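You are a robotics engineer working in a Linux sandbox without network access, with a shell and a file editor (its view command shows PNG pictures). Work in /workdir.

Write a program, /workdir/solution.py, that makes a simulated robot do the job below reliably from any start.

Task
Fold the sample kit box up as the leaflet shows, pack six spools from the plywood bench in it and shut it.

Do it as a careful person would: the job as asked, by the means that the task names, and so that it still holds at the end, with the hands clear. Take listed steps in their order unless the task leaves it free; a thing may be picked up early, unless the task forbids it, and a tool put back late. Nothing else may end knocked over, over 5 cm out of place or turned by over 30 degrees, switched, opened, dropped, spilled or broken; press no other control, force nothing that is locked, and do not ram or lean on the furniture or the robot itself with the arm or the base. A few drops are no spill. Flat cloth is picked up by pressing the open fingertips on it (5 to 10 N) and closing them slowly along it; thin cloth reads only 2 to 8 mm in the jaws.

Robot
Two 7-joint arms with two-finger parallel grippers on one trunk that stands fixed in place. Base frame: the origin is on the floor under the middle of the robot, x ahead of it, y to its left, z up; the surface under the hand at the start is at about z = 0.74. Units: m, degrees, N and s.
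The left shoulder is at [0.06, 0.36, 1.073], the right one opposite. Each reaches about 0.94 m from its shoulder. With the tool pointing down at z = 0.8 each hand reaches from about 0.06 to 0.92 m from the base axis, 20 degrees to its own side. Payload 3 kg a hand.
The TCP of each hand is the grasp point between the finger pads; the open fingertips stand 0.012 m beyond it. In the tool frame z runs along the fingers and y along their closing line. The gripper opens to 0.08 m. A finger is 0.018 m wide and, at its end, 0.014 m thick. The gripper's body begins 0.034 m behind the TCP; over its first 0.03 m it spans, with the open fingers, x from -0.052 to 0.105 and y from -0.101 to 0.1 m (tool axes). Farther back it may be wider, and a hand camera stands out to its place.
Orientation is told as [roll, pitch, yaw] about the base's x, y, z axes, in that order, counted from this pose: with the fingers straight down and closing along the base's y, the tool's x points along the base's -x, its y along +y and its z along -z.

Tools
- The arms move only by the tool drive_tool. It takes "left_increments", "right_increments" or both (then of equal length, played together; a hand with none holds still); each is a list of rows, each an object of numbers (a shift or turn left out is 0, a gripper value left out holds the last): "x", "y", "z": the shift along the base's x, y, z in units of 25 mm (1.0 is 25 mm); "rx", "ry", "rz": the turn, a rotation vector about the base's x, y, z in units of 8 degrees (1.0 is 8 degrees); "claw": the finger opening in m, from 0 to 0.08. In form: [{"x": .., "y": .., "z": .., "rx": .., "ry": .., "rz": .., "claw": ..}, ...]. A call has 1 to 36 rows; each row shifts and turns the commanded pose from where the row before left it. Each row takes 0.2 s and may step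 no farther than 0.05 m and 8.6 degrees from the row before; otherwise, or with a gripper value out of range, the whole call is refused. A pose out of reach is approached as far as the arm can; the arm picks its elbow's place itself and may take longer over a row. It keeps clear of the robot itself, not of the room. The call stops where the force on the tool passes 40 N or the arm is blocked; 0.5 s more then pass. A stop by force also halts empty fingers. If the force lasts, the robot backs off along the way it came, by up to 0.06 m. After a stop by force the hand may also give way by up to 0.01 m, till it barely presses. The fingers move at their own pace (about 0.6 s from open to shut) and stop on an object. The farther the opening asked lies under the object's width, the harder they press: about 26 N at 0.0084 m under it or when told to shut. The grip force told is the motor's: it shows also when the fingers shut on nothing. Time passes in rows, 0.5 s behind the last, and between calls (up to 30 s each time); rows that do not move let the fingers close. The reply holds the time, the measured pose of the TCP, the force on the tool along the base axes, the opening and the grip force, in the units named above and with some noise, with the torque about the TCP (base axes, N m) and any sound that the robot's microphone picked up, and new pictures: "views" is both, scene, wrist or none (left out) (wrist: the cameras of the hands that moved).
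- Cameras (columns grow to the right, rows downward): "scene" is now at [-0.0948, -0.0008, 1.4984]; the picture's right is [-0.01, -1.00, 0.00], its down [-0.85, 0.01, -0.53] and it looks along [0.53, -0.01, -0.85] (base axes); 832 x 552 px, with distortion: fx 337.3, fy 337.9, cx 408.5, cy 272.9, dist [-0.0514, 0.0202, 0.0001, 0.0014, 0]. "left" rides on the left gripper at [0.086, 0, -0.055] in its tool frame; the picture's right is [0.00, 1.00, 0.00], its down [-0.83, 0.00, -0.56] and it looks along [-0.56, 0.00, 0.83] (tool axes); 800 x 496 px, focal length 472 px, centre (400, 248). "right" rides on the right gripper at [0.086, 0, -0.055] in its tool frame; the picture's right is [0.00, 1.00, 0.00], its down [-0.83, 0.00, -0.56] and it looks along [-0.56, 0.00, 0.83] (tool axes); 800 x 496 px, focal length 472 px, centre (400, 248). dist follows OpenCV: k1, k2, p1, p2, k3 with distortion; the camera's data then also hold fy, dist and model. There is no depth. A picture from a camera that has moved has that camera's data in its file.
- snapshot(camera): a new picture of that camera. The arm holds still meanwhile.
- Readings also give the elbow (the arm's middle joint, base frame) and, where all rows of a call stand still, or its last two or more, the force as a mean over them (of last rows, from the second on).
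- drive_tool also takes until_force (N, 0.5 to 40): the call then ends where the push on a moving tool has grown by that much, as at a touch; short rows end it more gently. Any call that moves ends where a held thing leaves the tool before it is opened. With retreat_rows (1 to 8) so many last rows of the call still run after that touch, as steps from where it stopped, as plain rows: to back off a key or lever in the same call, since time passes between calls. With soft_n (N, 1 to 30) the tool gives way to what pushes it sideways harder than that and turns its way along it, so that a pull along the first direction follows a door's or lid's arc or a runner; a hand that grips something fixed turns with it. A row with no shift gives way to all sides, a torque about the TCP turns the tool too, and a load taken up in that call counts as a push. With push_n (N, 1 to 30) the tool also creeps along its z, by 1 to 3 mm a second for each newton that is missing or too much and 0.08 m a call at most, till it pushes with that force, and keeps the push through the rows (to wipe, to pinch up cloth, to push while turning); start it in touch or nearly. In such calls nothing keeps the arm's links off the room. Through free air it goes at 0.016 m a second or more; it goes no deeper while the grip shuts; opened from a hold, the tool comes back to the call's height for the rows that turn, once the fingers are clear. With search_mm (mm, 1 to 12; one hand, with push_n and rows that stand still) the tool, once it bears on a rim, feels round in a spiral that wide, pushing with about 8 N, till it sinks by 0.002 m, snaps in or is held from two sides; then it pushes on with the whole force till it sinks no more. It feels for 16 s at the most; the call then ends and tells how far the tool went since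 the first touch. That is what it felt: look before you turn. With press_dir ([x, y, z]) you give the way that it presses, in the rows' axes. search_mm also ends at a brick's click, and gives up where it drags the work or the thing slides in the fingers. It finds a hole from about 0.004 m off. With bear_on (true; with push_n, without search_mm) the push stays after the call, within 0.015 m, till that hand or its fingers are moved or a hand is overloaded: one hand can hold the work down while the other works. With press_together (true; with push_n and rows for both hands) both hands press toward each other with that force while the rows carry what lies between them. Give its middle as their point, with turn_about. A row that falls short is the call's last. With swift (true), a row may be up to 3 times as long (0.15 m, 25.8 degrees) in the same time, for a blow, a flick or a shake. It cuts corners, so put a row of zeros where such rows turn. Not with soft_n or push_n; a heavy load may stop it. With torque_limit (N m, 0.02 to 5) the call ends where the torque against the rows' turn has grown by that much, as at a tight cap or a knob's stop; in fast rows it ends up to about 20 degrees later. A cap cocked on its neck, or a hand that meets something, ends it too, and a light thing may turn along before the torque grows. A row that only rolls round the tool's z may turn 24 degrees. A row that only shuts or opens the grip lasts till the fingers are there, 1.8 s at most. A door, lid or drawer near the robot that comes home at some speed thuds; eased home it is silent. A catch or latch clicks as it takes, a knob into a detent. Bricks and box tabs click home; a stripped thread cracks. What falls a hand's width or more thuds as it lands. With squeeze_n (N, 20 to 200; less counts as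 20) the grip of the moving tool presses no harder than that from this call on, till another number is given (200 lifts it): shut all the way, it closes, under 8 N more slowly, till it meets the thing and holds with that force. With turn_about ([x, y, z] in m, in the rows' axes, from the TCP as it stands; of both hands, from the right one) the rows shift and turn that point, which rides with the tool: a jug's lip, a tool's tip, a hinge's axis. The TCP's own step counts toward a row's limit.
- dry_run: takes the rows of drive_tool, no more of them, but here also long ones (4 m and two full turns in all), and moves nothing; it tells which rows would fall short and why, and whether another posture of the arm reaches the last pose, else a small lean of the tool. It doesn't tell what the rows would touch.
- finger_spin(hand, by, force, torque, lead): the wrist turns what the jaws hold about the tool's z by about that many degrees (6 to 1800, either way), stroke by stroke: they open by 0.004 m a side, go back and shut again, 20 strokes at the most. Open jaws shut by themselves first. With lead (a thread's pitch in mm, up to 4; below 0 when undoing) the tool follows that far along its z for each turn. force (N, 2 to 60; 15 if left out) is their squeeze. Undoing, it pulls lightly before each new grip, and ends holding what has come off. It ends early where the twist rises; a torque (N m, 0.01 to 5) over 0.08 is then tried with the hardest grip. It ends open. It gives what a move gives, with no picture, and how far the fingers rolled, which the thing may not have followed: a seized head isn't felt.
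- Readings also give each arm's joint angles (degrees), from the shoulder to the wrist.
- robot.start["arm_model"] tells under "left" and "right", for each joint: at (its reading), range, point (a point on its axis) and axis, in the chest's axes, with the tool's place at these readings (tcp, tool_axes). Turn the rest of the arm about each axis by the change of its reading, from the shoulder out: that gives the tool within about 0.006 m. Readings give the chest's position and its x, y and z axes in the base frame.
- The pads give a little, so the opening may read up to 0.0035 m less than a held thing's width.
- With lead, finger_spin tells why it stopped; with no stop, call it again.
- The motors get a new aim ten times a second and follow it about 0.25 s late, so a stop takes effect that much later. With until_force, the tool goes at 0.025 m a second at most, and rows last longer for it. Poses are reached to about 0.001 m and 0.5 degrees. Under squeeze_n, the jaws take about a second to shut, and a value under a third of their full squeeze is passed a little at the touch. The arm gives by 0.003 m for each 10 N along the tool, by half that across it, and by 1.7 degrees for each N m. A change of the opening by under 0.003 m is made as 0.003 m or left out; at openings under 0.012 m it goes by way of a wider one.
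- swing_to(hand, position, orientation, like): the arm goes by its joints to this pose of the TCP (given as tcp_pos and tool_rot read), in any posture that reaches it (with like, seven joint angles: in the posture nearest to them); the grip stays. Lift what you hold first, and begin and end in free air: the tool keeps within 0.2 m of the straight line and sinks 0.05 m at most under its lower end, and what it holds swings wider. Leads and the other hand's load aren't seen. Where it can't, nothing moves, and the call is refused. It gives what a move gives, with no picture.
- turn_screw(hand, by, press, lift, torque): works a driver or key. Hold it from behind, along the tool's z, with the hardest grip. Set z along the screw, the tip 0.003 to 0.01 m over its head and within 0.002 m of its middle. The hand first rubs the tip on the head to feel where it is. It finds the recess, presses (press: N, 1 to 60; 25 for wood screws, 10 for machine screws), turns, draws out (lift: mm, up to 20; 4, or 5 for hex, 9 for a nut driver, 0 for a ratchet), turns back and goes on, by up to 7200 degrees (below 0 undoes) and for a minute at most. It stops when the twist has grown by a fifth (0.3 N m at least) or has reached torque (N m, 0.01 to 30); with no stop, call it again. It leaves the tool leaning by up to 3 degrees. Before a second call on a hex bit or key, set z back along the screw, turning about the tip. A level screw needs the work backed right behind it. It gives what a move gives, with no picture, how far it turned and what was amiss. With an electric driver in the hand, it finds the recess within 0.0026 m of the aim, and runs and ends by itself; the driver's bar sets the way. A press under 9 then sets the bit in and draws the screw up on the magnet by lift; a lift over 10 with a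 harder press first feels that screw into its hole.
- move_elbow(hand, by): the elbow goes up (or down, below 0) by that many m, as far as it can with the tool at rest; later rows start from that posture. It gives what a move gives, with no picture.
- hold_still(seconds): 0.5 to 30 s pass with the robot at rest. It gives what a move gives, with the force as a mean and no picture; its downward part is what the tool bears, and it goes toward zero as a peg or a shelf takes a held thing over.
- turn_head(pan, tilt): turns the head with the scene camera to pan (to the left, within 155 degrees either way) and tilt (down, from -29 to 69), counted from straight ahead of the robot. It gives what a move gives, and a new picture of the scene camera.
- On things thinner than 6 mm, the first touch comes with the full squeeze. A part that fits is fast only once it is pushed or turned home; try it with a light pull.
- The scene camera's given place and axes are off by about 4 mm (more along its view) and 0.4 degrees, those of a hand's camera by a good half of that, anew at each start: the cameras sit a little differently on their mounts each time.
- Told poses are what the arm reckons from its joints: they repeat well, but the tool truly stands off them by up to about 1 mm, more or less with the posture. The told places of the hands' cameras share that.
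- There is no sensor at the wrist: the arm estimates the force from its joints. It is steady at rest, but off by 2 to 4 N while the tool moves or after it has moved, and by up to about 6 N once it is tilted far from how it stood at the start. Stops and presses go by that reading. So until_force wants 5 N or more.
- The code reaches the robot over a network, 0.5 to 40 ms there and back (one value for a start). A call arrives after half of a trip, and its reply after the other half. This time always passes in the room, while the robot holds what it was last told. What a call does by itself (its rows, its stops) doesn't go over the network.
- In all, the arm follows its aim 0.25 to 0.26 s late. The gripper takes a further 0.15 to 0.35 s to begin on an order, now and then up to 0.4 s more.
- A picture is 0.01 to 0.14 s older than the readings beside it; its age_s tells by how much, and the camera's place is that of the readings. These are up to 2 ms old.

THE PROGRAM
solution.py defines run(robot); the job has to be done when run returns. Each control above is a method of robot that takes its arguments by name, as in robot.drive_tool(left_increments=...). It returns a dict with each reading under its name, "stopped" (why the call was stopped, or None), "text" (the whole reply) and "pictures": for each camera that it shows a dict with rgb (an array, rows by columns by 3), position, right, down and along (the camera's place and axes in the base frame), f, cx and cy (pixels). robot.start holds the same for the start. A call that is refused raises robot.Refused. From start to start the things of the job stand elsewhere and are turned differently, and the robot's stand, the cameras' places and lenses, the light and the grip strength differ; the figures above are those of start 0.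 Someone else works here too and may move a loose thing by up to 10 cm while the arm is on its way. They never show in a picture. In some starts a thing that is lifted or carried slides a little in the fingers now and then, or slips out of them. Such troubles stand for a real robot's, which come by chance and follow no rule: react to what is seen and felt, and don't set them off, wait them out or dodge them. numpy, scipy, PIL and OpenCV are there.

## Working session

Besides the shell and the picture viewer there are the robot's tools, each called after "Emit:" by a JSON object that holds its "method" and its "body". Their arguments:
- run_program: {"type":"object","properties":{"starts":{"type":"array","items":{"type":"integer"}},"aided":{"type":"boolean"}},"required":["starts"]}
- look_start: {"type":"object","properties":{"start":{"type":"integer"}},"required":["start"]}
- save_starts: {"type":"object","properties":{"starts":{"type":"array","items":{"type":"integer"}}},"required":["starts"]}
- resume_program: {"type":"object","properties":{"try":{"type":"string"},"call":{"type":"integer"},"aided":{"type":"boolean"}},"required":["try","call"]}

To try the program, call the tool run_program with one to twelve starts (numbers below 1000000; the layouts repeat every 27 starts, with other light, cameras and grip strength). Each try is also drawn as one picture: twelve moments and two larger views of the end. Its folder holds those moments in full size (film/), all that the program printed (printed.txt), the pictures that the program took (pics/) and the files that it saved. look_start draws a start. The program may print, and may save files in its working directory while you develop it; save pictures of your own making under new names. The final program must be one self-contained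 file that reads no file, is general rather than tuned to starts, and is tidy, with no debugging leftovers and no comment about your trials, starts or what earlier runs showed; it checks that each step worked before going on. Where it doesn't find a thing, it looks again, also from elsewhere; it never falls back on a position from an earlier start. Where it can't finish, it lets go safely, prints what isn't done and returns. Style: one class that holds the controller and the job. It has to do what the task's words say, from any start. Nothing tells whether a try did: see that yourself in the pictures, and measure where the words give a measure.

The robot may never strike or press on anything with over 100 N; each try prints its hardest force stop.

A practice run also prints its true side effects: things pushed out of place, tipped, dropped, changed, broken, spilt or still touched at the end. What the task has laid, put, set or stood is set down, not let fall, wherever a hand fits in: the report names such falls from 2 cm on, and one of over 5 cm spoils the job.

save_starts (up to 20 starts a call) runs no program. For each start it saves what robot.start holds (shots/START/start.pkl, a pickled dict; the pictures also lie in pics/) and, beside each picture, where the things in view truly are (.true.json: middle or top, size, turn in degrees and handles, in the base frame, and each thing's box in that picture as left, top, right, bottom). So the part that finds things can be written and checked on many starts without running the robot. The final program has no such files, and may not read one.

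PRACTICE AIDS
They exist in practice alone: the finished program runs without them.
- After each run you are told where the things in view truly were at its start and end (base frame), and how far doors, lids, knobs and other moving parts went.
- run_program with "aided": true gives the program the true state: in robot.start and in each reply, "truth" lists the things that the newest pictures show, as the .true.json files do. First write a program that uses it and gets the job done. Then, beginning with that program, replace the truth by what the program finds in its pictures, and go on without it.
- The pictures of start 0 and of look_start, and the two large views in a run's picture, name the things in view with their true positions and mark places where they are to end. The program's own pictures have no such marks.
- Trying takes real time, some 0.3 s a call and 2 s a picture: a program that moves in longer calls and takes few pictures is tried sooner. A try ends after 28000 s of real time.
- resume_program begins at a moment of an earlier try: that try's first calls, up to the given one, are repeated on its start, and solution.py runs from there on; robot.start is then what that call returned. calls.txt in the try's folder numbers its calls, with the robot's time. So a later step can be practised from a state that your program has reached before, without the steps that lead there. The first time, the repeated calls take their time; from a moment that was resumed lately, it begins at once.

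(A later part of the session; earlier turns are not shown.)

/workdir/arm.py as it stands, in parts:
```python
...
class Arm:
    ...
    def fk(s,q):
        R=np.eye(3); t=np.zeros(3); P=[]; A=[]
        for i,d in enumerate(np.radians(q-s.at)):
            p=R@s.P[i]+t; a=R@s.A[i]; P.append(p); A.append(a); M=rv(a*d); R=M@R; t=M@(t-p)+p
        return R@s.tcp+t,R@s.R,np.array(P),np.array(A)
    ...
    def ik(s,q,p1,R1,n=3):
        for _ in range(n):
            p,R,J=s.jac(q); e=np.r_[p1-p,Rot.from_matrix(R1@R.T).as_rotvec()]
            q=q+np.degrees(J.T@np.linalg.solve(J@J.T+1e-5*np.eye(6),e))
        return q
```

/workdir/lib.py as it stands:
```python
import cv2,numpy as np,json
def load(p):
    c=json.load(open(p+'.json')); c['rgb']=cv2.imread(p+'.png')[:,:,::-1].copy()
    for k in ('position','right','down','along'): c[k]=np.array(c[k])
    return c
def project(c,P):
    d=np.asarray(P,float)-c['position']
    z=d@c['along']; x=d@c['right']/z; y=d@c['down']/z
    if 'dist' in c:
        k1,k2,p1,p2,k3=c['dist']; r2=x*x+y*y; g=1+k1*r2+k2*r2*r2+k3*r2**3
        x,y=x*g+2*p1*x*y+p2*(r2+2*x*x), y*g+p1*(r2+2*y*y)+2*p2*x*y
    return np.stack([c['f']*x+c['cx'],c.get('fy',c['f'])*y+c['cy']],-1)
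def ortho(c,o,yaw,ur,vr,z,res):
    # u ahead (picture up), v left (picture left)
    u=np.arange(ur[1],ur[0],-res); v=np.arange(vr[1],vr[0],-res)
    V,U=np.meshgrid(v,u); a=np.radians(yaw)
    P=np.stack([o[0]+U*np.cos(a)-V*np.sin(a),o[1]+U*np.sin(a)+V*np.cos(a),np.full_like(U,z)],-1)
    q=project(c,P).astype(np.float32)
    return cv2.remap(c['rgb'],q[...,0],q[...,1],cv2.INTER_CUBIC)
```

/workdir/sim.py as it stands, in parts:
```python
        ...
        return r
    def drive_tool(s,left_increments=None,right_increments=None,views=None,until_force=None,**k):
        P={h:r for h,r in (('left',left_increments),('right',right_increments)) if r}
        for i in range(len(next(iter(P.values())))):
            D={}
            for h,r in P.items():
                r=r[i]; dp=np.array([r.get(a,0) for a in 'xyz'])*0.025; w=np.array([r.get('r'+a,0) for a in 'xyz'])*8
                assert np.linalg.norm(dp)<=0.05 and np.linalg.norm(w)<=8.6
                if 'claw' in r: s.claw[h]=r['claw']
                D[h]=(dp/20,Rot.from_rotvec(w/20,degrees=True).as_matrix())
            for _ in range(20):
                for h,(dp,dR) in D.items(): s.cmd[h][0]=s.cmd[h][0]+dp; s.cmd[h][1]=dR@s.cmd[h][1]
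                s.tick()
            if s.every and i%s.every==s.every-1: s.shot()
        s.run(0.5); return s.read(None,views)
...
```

```bash
cd /workdir && cat >> arm.py <<'E'
def segd(a0,a1,b0,b1):
    "distances between all pairs of segments (n,3),(m,3)"
    d1=(a1-a0)[:,None]; d2=(b1-b0)[None]; r=a0[:,None]-b0[None]
    a=(d1*d1).sum(-1)+1e-12; e=(d2*d2).sum(-1)+1e-12; f=(d2*r).sum(-1); c=(d1*r).sum(-1); b=(d1*d2).sum(-1)
    s=np.clip((b*f-c*e)/(a*e-b*b+1e-14),0,1); t=np.clip((b*s+f)/e,0,1); s=np.clip((b*t-c)/a,0,1)
    return np.linalg.norm(r+d1*s[...,None]-d2*t[...,None],axis=-1)
NAMES=['base','l1','l2','upper','elbow','fore','plate','cap','l6','l7','hand','cam']
def caps(arm,q,par=None):
    p,R,P,A=arm.fk(q); z=R[:,2]; S=P[1]; E=P[3]; W=P[4]; F=P[6]
    f=A[4]*np.sign(A[4]@(W-E)); g=1 if arm.h=='right' else -1; y=A[5]*g
    F=p-z*((p-W)@z); up=A[2]*np.sign(A[2]@(E-S)); Z=np.array([0,0,1.])
    C=[(S-Z*0.3,S-Z*0.15,0.065),(S-Z*0.15,S,0.06),(S-A[1]*0.065,S+A[1]*0.065,0.06),(S+up*0.05,S+up*0.25,0.06),(E-A[3]*0.06,E+A[3]*0.06,0.06),(W-f*0.33,W-f*0.21,0.058),
       (W-f*0.2+y*0.06,W+y*0.09,0.036),(W+y*0.06,W+y*0.07,0.05),(W+y*0.02,W-y*0.02,0.048),(F-z*0.045,F+z*0.09,0.046),(p-z*0.072-R[:,1]*0.072,p-z*0.072+R[:,1]*0.072,0.032),(p-z*0.062-R[:,0]*0.035,p-z*0.06+R[:,0]*0.088,0.02)]
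    return np.array([c[0] for c in C]),np.array([c[1] for c in C]),np.array([c[2] for c in C])
def between(ca,cb):
    return segd(ca[0],ca[1],cb[0],cb[1])-ca[2][:,None]-cb[2][None]
def amin(D,ia=0,ib=0):
    i,j=np.unravel_index(D.argmin(),D.shape); return round(1000*D[i,j]),NAMES[i+ia],NAMES[j+ib]
E
python3 - <<'E'
from arm import *
import re
np.set_printoptions(suppress=True,linewidth=200,precision=0)
L=pickle.load(open('runs/023_start0/log.pkl','rb'))
aL,aR=Arm('left'),Arm('right'); out=[]
for n,k,d in L[1:]:
    if n!='dry_run': prev=d; continue
    m=re.search(r'\(row (\d+): (.*?); short by ([\d.]+) m',d['text'])
    q=np.array(prev['right_joint angles']); ql=np.array(prev['left_joint angles']); p,R,_,_=aR.fk(q); r=k['right_increments'][0]; dp=np.array([r[x] for x in 'xyz'])*0.025
    N=int(m[1]) if m else 36
    for i in range(N): p=p+dp*(1-(float(m[3])/np.linalg.norm(dp) if m and i==N-1 else 0)); q=aR.ik(q,p,R)
    cl,cr=caps(aL,ql),caps(aR,q); D=between(cl,cr); S=between(cr,cr)[6:,:4]
    out.append('%s%d %s %s %s'%((m[2][-9:] if m else 'free'),N,amin(D[:10,:10]),amin(D)[0],amin(S,6)) if not m or 'other' in m[2] else '%s%d %s %s'%(m[2][-14:],N,amin(S,6),q))
for i in range(0,len(out),2): print((' | '.join(out[i:i+2])).replace("'",''))
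for ql,q in (([26,38,14,116,7,42,-142],[-2,1,51,164,-2,15,-44]),([-2,42,38,124,-20,40,-125],[-2,18,40,151,-42,18,-17]),([30,14,14,149,22,10,-64],[-9,3,35,170,-39,0,-28])):
    cl,cr=caps(aL,np.array(ql)),caps(aR,np.array(q)); D=between(cl,cr); print(amin(D[:10,:10]),amin(D),amin(between(cr,cr)[6:,:4],6))
E
```

```text
other arm19 (18, plate, l7) 18 (158, plate, upper) | other arm17 (35, plate, l7) 35 (155, plate, upper)
other arm20 (9, plate, l7) 8 (168, plate, upper) | other arm20 (11, plate, l7) 11 (161, plate, upper)
other arm21 (13, cap, l7) 5 (177, plate, upper) | other arm22 (8, plate, l7) 8 (165, plate, upper)
other arm24 (6, l7, l7) -8 (188, plate, upper) | other arm25 (13, plate, l7) 5 (174, plate, upper)
other arm21 (1, plate, l7) 1 (161, plate, upper) | other arm20 (9, plate, l7) 9 (161, plate, upper)
other arm20 (8, plate, l7) 8 (167, plate, upper) | other arm21 (4, plate, l7) 4 (162, plate, upper)
other arm21 (11, cap, l7) -25 (178, plate, upper) | other arm22 (7, plate, l7) 7 (165, plate, upper)
other arm24 (-3, l7, l7) -52 (189, plate, upper) | other arm25 (12, plate, l7) -14 (176, plate, upper)
other arm21 (12, plate, l7) 12 (168, plate, upper) | other arm17 (11, plate, l7) 11 (159, plate, upper)
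other arm29 (5, l7, l7) -10 (189, plate, upper) | other arm22 (14, plate, l7) 14 (169, plate, upper)
other arm30 (0, l7, l7) -19 (194, plate, upper) | other arm27 (13, cap, l7) 13 (177, plate, upper)
other arm32 (-2, plate, plate) -21 (199, plate, upper) | other arm34 (13, cap, l7) 9 (184, plate, upper)
other arm21 (11, plate, l7) -19 (168, plate, upper) | other arm18 (6, plate, l7) 6 (161, plate, upper)
other arm29 (-12, plate, cap) -63 (190, plate, upper) | other arm22 (14, plate, l7) -21 (171, plate, upper)
other arm29 (-21, plate, plate) -57 (196, plate, upper) | other arm27 (12, cap, l7) -46 (182, plate, upper)
other arm31 (-25, plate, plate) -58 (201, plate, upper) | other arm34 (1, plate, cap) -59 (188, plate, upper)
other arm12 (14, plate, l7) 14 (138, plate, upper) | other arm10 (13, plate, l7) 13 (132, plate, upper)
other arm22 (3, l7, l7) -3 (175, plate, upper) | other arm18 (13, cap, l7) 6 (151, plate, upper)
other arm24 (4, l7, l7) -5 (182, plate, upper) | other arm25 (13, cap, l7) -2 (164, plate, upper)
other arm29 (-3, cap, plate) -6 (195, plate, upper) | other arm32 (3, l7, l7) -4 (177, plate, upper)
other arm12 (13, plate, l7) -1 (153, plate, upper) | other arm11 (7, plate, l7) 7 (148, plate, upper)
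other arm22 (-23, plate, cap) -34 (185, plate, upper) | other arm18 (13, cap, l7) -20 (165, plate, upper)
other arm24 (-37, plate, plate) -61 (194, plate, upper) | other arm25 (-5, plate, cap) -27 (180, plate, upper)
other arm29 (-38, cap, plate) -38 (201, plate, upper) | other arm32 (-31, plate, cap) -34 (189, plate, upper)
other arm17 (5, plate, l7) 5 (154, plate, upper) | other arm17 (3, plate, l7) 3 (155, plate, upper)
other arm17 (14, plate, l7) 6 (173, plate, upper) | other arm16 (6, plate, l7) 6 (162, plate, upper)
other arm23 (-61, plate, cap) -61 (207, plate, upper) | other arm17 (14, plate, l7) -6 (183, plate, upper)
other arm20 (-61, cap, plate) -61 (214, plate, upper) | other arm22 (-44, plate, cap) -44 (203, plate, upper)
other arm18 (0, plate, l7) 0 (191, l6, l2) | other arm17 (2, plate, l7) 2 (191, l6, l2)
other arm18 (7, plate, l7) 7 (207, plate, upper) | other arm16 (1, plate, l7) 1 (199, l6, l2)
other arm20 (-40, cap, cap) -40 (218, plate, upper) | other arm17 (-4, cap, cap) -4 (209, plate, upper)
other arm14 (-47, plate, plate) -47 (222, plate, upper) | other arm22 (-40, cap, cap) -40 (218, plate, upper)
 the shoulder)21 (37, l6, l2) [164.  17. -87. 172.  67.  18.  12.] |  the shoulder)20 (21, l6, l2) [148.  18. -93. 175.  72.  19. -16.]
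 the shoulder)23 (21, l6, l2) [125.  19. -92. 175.  74.  20. -40.] |  the shoulder)15 (85, l6, l2) [ 178.   48. -110.  165.   58.   54.   16.]
 the shoulder)19 (30, l6, l2) [ 172.   56. -122.  177.   56.   58.   -5.] |  the shoulder)22 (32, l6, l2) [ 152.   53. -126.  177.   52.   54.  -26.]
 the shoulder)24 (18, l6, l2) [ 185.    8. -110.  178.   55.   10.  -70.] |  the shoulder)20 (18, l6, l2) [ 160.    9. -109.  177.   58.   11.  -97.]
 the shoulder)23 (18, l6, l2) [ 135.    9. -107.  177.   58.   11. -120.] |  the shoulder)15 (86, l6, l2) [ 186.   38. -119.  166.   48.   46.  -67.]
 the shoulder)20 (33, l6, l2) [ 178.   50. -130.  178.   49.   52.  -90.] |  the shoulder)23 (37, l6, l2) [ 159.   47. -135.  179.   44.   48. -110.]
e robots body24 (24, l7, l2) [ 136.  -18. -115.  169. -126.    3.   56.] | e robots body20 (-32, plate, l2) [ 103.  -22. -113.  174.  -91.    5.  -10.]
 the shoulder)23 (-44, plate, l2) [  69.  -32. -104.  175.  -74.   20.  -50.] |  the shoulder)17 (-9, plate, l2) [ 94. -47. -65. 176. -61.  33.  -1.]
 the shoulder)16 (-13, plate, l2) [ 69. -57. -70. 177. -59.  45. -30.] |  the shoulder)22 (-12, plate, l2) [ 44. -65. -71. 177. -56.  56. -56.]
e robots body13 (28, plate, l2) [ 144.  -33. -101.  161.  -91.   40.   35.] | e robots body22 (-52, plate, l2) [  91.  -29.  -88.  178. -108.   30.   17.]
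e robots body28 (-45, plate, l2) [  60.  -20.  -86.  179. -120.   16.    2.] | e robots body19 (1, plate, l2) [105. -49. -58. 173. -68.  55.  17.]
 the shoulder)14 (-17, plate, l2) [ 80. -54. -63. 174. -74.  54.  -8.] | e robots body15 (-14, plate, l2) [ 60. -56. -70. 172. -77.  51. -32.]
e robots body15 (28, plate, l2) [ 135.  -49. -101.  161.  -84.   48.  -60.] | e robots body15 (0, plate, l2) [105. -46. -99. 166. -86.  46. -84.]
 the shoulder)22 (-33, plate, l2) [  74.  -43.  -96.  172.  -87.   42. -107.] | e robots body20 (9, plate, l2) [108. -57. -67. 171. -62.  61. -72.]
e robots body17 (-1, plate, l2) [ 83. -63. -68. 172. -65.  65. -95.] | e robots body20 (-3, plate, l2) [  62.  -66.  -71.  172.  -67.   69. -117.]
(48, 'plate', 'l7') (36, 'cap', 'hand') (105, 'plate', 'l2')
(29, 'plate', 'l7') (12, 'hand', 'hand') (117, 'plate', 'upper')
(134, 'plate', 'l7') (134, 'plate', 'l7') (36, 'plate', 'l2')
```

```bash
cd /workdir && python3 - <<'E'
from arm import *
import re
np.set_printoptions(suppress=True,linewidth=200,precision=0)
L=pickle.load(open('runs/023_start0/log.pkl','rb'))
aL,aR=Arm('left'),Arm('right'); out=[]
for n,k,d in L[1:]:
    if n!='dry_run': prev=d; continue
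    m=re.search(r'\(row (\d+): (.*?); short by ([\d.]+) m',d['text'])
    if 'other' not in m[2]: continue
    q=np.array(prev['right_joint angles']); ql=np.array(prev['left_joint angles']); p,R,_,_=aR.fk(q); r=k['right_increments'][0]; dp=np.array([r[x] for x in 'xyz'])*0.025
    N=int(m[1])
    for i in range(N): p=p+dp*(1-(float(m[3])/np.linalg.norm(dp) if m and i==N-1 else 0)); q=aR.ik(q,p,R)
    cl,cr=caps(aL,ql),caps(aR,q); D=between(cl,cr)
    out.append('%s %s %s %s'%(amin(D[:10,:10])[0],amin(D[:10,10:],0,10),amin(D[10:,:10],10,0),amin(D[10:,10:],10,10)[0]))
for i in range(0,len(out),4): print((' | '.join(out[i:i+4])).replace("'",''))
for ql,q in (([26,38,14,116,7,42,-142],[-2,1,51,164,-2,15,-44]),([-2,42,38,124,-20,40,-125],[-2,18,40,151,-42,18,-17])):
    cl,cr=caps(aL,np.array(ql)),caps(aR,np.array(q)); D=between(cl,cr); print(amin(D[:10,:10]),amin(D[:10,10:],0,10),amin(D[10:,:10],10,0)); print(aL.fk(np.array(ql))[0]*1000,aR.fk(np.array(q))[0]*1000,cl[0][6:10]*1000,cl[1][6:10]*1000)
E
```

```text
18 (37, l7, hand) (102, cam, l7) 38 | 35 (45, cap, hand) (118, cam, l7) 54 | 9 (21, l7, hand) (69, hand, l7) 8 | 11 (30, l7, hand) (96, cam, l7) 31
13 (17, l7, hand) (47, hand, l7) 5 | 8 (23, l7, hand) (79, hand, l7) 13 | 6 (-8, l7, cam) (34, hand, l7) 2 | 13 (20, l7, hand) (54, hand, l7) 5
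1 (70, l7, cam) (57, cam, l7) 44 | 9 (83, l7, cam) (68, cam, l7) 52 | 8 (40, l7, hand) (31, hand, l7) 9 | 4 (73, l7, cam) (58, cam, l7) 47
11 (3, l7, hand) (-1, hand, l7) -25 | 7 (53, l7, hand) (45, hand, l7) 23 | -3 (-30, l7, hand) (-24, hand, l7) -52 | 12 (16, l7, hand) (10, hand, l7) -14
12 (32, l7, hand) (68, hand, l7) 34 | 11 (44, cap, hand) (81, hand, l7) 41 | 5 (-10, l7, cam) (50, hand, l7) 11 | 14 (32, l7, hand) (68, hand, l7) 34
0 (-19, l7, cam) (49, cam, l7) 11 | 13 (19, l7, hand) (59, hand, l7) 21 | -2 (-21, l7, cam) (48, cam, l7) 10 | 13 (9, l7, hand) (53, hand, l7) 14
11 (46, l7, hand) (32, hand, l7) -19 | 6 (59, cap, hand) (45, hand, l7) 16 | -12 (-23, l7, hand) (3, cam, l7) -63 | 14 (44, l7, hand) (32, hand, l7) -21
-21 (-31, l7, hand) (0, cam, l7) -57 | 12 (18, l7, hand) (20, hand, l7) -46 | -25 (-30, l7, hand) (-1, cam, l7) -58 | 1 (-2, l7, hand) (11, hand, l7) -59
14 (40, l7, hand) (90, hand, l7) 24 | 13 (47, cap, hand) (101, cam, l7) 42 | 3 (-2, l7, cam) (34, hand, l7) -3 | 13 (26, l7, hand) (66, hand, l7) 6
4 (-5, l7, cam) (29, hand, l7) -3 | 13 (14, l7, hand) (46, hand, l7) -2 | -3 (-6, l7, cam) (33, hand, l7) -2 | 3 (-4, l7, cam) (33, hand, l7) -2
13 (59, cap, hand) (59, cam, l7) -1 | 7 (61, cap, hand) (61, cam, l7) 16 | -23 (-18, l7, hand) (-19, hand, l7) -34 | 13 (32, l7, hand) (31, hand, l7) -20
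-37 (-28, l7, hand) (-28, hand, l7) -61 | -5 (2, l7, hand) (2, hand, l7) -27 | -38 (-21, l7, hand) (-22, hand, l7) -36 | -31 (-20, l7, hand) (-21, hand, l7) -34
5 (60, cap, hand) (78, cam, l7) 30 | 3 (55, cap, hand) (79, cam, l7) 24 | 14 (54, l7, hand) (67, hand, l7) 6 | 6 (59, l7, hand) (74, cam, l7) 26
-61 (13, l7, hand) (-6, hand, l7) -49 | 14 (47, l7, hand) (52, hand, l7) -6 | -61 (20, l7, cam) (-13, hand, l7) -46 | -44 (25, l7, hand) (7, hand, l7) -38
0 (119, cap, hand) (58, cam, l7) 56 | 2 (123, cap, hand) (61, cam, l7) 66 | 7 (83, l7, hand) (50, cam, l7) 13 | 1 (107, l7, hand) (54, cam, l7) 31
-40 (40, l7, hand) (-10, hand, l7) 0 | -4 (73, l7, hand) (38, hand, l7) 7 | -47 (49, l7, hand) (4, hand, l7) -11 | -40 (38, l7, hand) (-13, hand, l7) -6
(48, 'plate', 'l7') (36, 'cap', 'hand') (146, 'cam', 'l7')
[452.  -9. 752.] [291. -88. 833.] [[ 366.   69. 1159.]
 [ 422.   -7.  983.]
 [ 442.   27.  975.]
 [ 538.   -3.  989.]] [[407. -32. 989.]
 [417. -15. 985.]
 [462.  61. 967.]
 [492.  -6. 862.]]
(29, 'plate', 'l7') (25, 'l7', 'hand') (79, 'hand', 'l7')
[427.  27. 751.] [347. -63. 806.] [[ 376.  160. 1151.]
 [ 402.   59.  980.]
 [ 431.   85.  969.]
 [ 514.   32.  987.]] [[381.  40. 988.]
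 [395.  53. 983.]
 [459. 111. 958.]
 [468.  29. 861.]]
```

```bash
cd /workdir && python3 - <<'E'
from arm import *
from lib import *
import glob
f=sorted(glob.glob('runs/021_start0/pics/*_scene.png'))[-1][:-4]; c=load(f); K=3
im=cv2.resize(c['rgb'][:,:,::-1],None,fx=K,fy=K,interpolation=cv2.INTER_CUBIC).copy()
for a,q in ((Arm('left'),[26,38,14,116,7,42,-142]),(Arm('right'),[-2,1,51,164,-2,15,-44])):
    for n,p0,p1,r in zip(NAMES,*caps(a,np.array(q))):
        d=np.random.randn(600,3); d/=np.linalg.norm(d,axis=1)[:,None]
        P=np.vstack([p0+r*d,p1+r*d]); h=cv2.convexHull(((project(c,P)+0.5)*K).astype(np.int32))
        cv2.polylines(im,[h],True,(0,0,255) if a.h=='left' else (255,0,0),1)
cv2.imwrite('tmp/a1.png',im[0:1250,600:2200])
E
tail -4 runs/021_start0/calls.txt
```

```text
59 168.2 s drive_tool
60 170.2 s drive_tool
61 174.4 s drive_tool
62 174.4 s snapshot
```

View /workdir/tmp/a1.png

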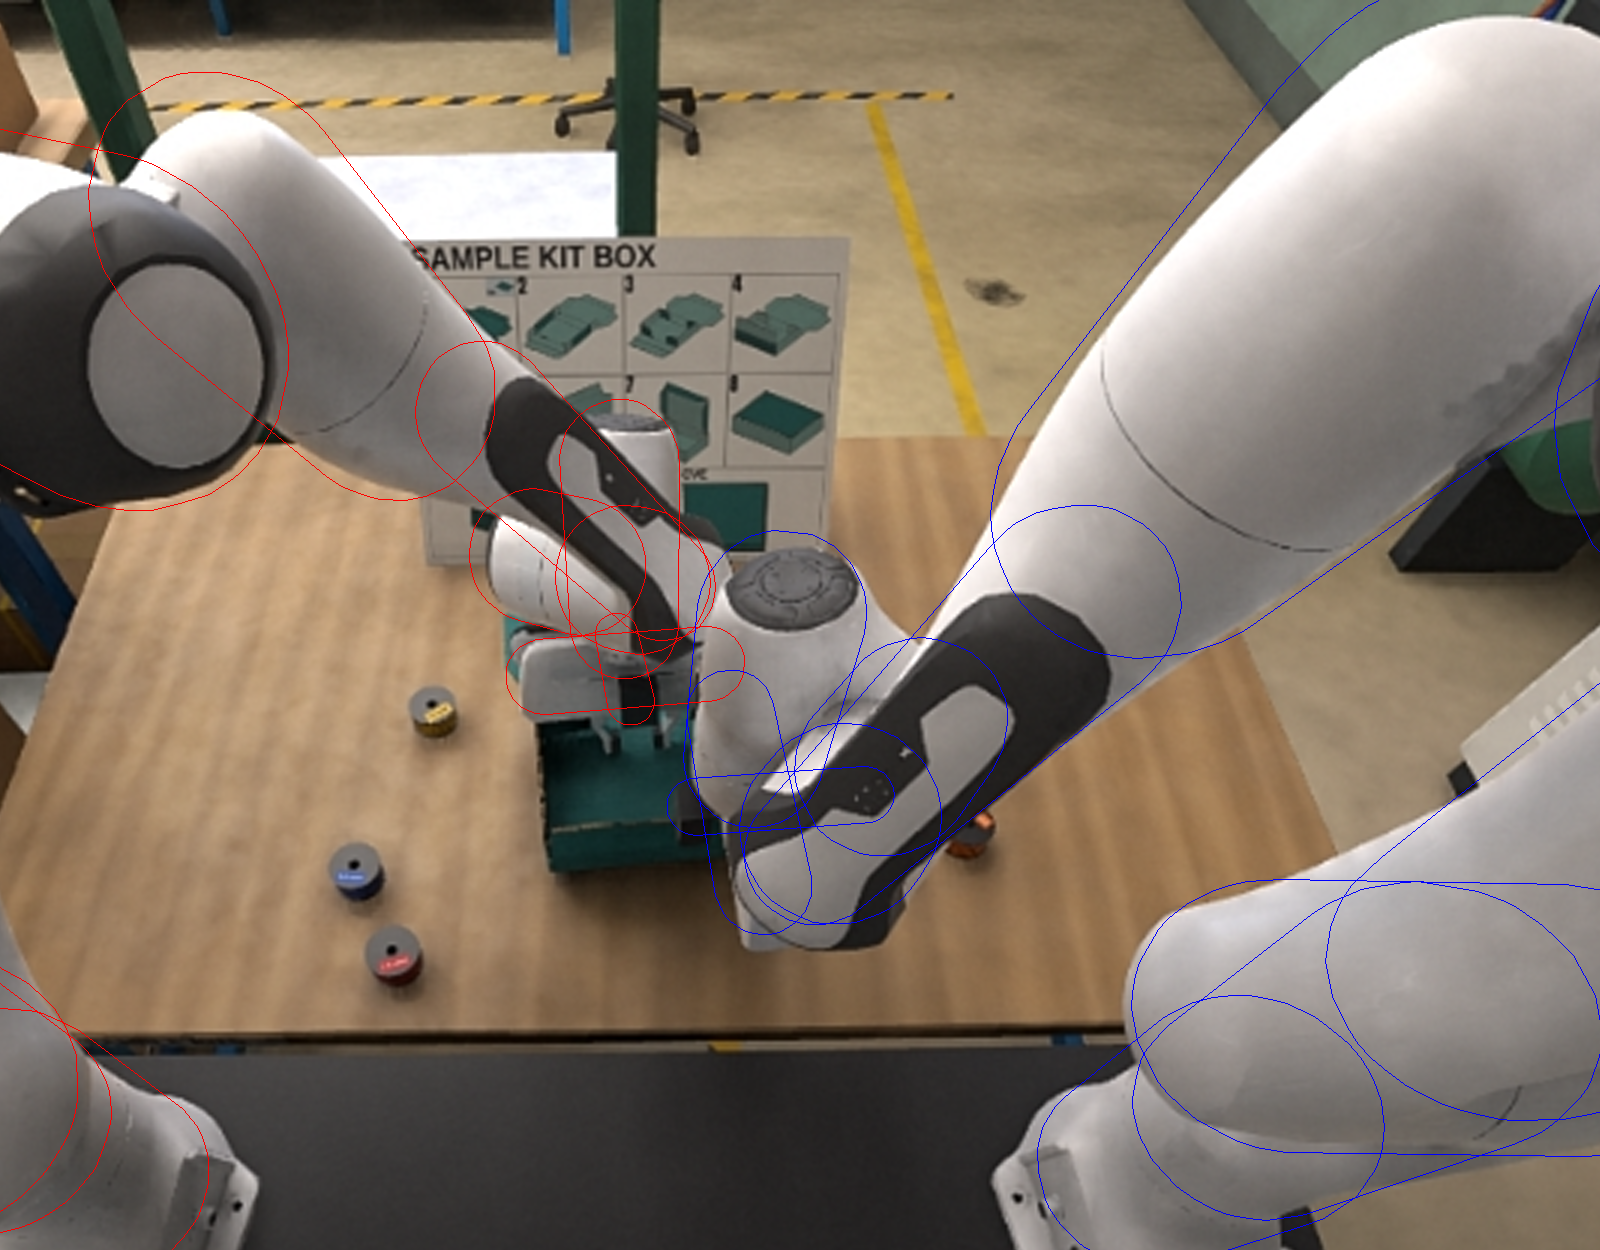

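```bash
cd /workdir && ls && cat dev.py
```

```text
arm.py
dev.py
e.py
lib.py
pics
runs
shots
sim.py
solution.py
start0
steps.py
t1.py
t2.py
tmp
import numpy as np, os, sys, json
from scipy.spatial.transform import Rotation as Rot
np.set_printoptions(suppress=True,linewidth=200)
R0=np.diag([-1.,1,-1])
def rpy(r,p,y): return Rot.from_euler('xyz',[r,p,y],degrees=True).as_matrix()@R0
def rot(ax,a): return Rot.from_rotvec(np.radians(a)*np.array(ax,float)).as_matrix()
X,Y,Z=np.eye(3)
def AB(n): return n if ' ' not in n and n!='lid' else {'lid':'LID','lid flap':'FLAP','wall top':'TOP','inner wall':'IN','front wall':'FW','back wall':'BW'}.get(n,''.join(w[0] for w in n.split()))
class Abort(Exception): pass
class Log:
    "records every call and its readings"
    def __init__(s,r): s._r=r; s.start=r.start; s.Refused=r.Refused; s.L=[('start',{},s.keep(r.start))]
    def keep(s,d): return {k:v for k,v in d.items() if k!='pictures'}
    def __getattr__(s,n):
        def f(**k):
            d=getattr(s._r,n)(**k); s.L.append((n,k,s.keep(d))); return d
        return f
    def save(s):
        import pickle; pickle.dump(s.L,open('log.pkl','wb'))
class C:
    def __init__(s,robot,o=(0.395,-0.0222),yaw=5.8):
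        s.r=robot; s.last=robot.start
        s.cmd={h:s.pose(h) for h in ('left','right')}
        s.o=np.array([o[0],o[1],0.74]); s.B=rot(Z,yaw)
    def pose(s,h):
        return np.array(s.last[h+'_tcp_pos']), rpy(*s.last[h+'_tool_rot'])
    def tip(s,h):
        p,R=s.pose(h); return np.round(1000*s.B.T@(p+0.012*R[:,2]-s.o),1)
    def wrist(s,h):
        import pickle
        if not hasattr(s,'am'): s.am=s.r.start.get('arm_model') or pickle.load(open('/workdir/shots/0/start.pkl','rb'))['arm_model']
        m=s.am[h]; q=np.array(s.last[h+'_joint angles'])-m['at']; p=np.array(m['point'][4])
        for i in (3,2,1,0): p=rot(m['axis'][i],q[i])@(p-m['point'][i])+m['point'][i]
        return np.round(1000*s.B.T@(p+s.last['chest position']-s.o)), np.round(1000*s.B.T@(s.last[h+'_elbow']-s.o)), np.round(s.last[h+'_joint angles'])
    def arms(s):
        if 'left_elbow' not in s.last: return
        for h in ('left','right'): print('     ',h,'wrist %s elbow %s q %s'%s.wrist(h))
    def force(s,h): return s.B.T@np.array(s.last[h+'_wrist_force'])
    def ang(s,n):
        for x in s.last.get('truth') or []:
            if 'now' in x and AB(x['name'][15:])==n: return x['now']
    def w(s,uvz,R):
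        R=s.B@R
        return s.o+s.B@np.array(uvz)/1000-0.012*R[:,2],R
    def go(s,left=None,right=None,step=0.03,turn=7,hold=0,may_stop=False,**k):
        # each: list of (uvz_mm of the tip, R in box frame, claw)
        P={h:p for h,p in (('left',left),('right',right)) if p}
        rows={h:[] for h in P}
        for i in range(max(map(len,P.values()))):
            D={}; st=step
            for h,p in P.items():
                q=p[min(i,len(p)-1)]; t,R=s.w(q[0],q[1]); p0,Ra=s.cmd[h]; st=min(st,q[3]/1000) if len(q)>3 else st
                D[h]=(t-p0,Rot.from_matrix(R@Ra.T).as_rotvec(degrees=True),q[2] if len(q)>2 else None); s.cmd[h]=(t,R)
            n=int(max(max(1,np.ceil(np.linalg.norm(d)/st-1e-6),np.ceil(np.linalg.norm(w)/turn)) for d,w,_ in D.values()))
            for h,(d,w,c) in D.items():
                row=dict(zip(['x','y','z','rx','ry','rz'],map(float,list(d/n/0.025)+list(w/n/8))))
                if c is not None: row['claw']=c/1000
                rows[h]+=[row]*n
        for h in rows: rows[h]+=[{}]*hold
        N=len(next(iter(rows.values())))
        for a in range(0,N,36):
            kk=dict(k)
            if a+36<N: kk.pop('views',None)
            s.last=s.r.drive_tool(**{h+'_increments':r[a:a+36] for h,r in rows.items()},**kk)
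            if s.last['stopped'] or 'out of reach' in s.last['text']:
                print('STOP',s.last['stopped'])
                for h in s.cmd: s.cmd[h]=s.pose(h)
                if not may_stop: s.rep(); s.arms(); s.snap('scene'); raise Abort
                break
        s.rep(P)
        return s.last
    def rep(s,hs=('left','right')):
        L=s.last
        extra=[l for l in L['text'].split('\n') if not l.startswith(('t:','left_','right_','chest','head','left joints','right joints','stops so far','stopped in'))]
        print('t%.1f'%L['t'],*['%s tip%s F%s o%.1f'%(h[0],s.tip(h),np.round(s.B.T@L[h+'_wrist_force'],1),L[h+'_opening']*1000) for h in hs],*extra)
        if L.get('pictures'): s.truth()
    def sync(s):
        T={x['name']:x for x in s.last.get('truth') or []}
        b=T.get('sample kit box')
        if not b: print('no box seen'); return
        a=b['yaw']+90
        if 'pivot' in T.get('sample kit box left side',{}) and 'sample kit box right side' in T:
            P=[(n,np.array(T['sample kit box '+n]['pivot'][:2]),np.array(q)/1000) for n,q in (('left side',(0,94)),('right side',(0,-94)),('front wall',(-71.5,0)),('back wall',(71.5,0))) if 'sample kit box '+n in T]
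            p=np.array([x[1] for x in P]); q=np.array([x[2] for x in P]); p=p-p.mean(0); q=q-q.mean(0)
            a=(a+np.degrees(np.arctan2((q[:,0]*p[:,1]-q[:,1]*p[:,0]).sum(),(p*q).sum())))/2
        s.o=np.array([*b['centre'][:2],0.74]); s.B=rot(Z,a)
    def truth(s):
        T=s.last.get('truth') or []
        if isinstance(T,dict): T=T.get('things',T)
        out=[]
        for x in T:
            if 'now' in x and abs(x['now'])<0.5: continue
            if 'now' in x: out.append('%s=%.1f'%(AB(x['name'][15:]),x['now']))
            elif x['name']=='sample kit box': out.append('BOX %s %s t%s'%(x['centre'],x['yaw'],x['tilt']))
        print('   ',', '.join(sorted(out)))
    def snap(s,c):
        s.last={**s.last,**s.r.snapshot(camera=c)}; s.truth()
    def wait(s,t):
        while t>0: s.last=s.r.hold_still(seconds=min(t,30)); t-=30
def hand(yaw,lean=0,axis=X): return rot(axis,lean)@rpy(0,0,yaw)
```

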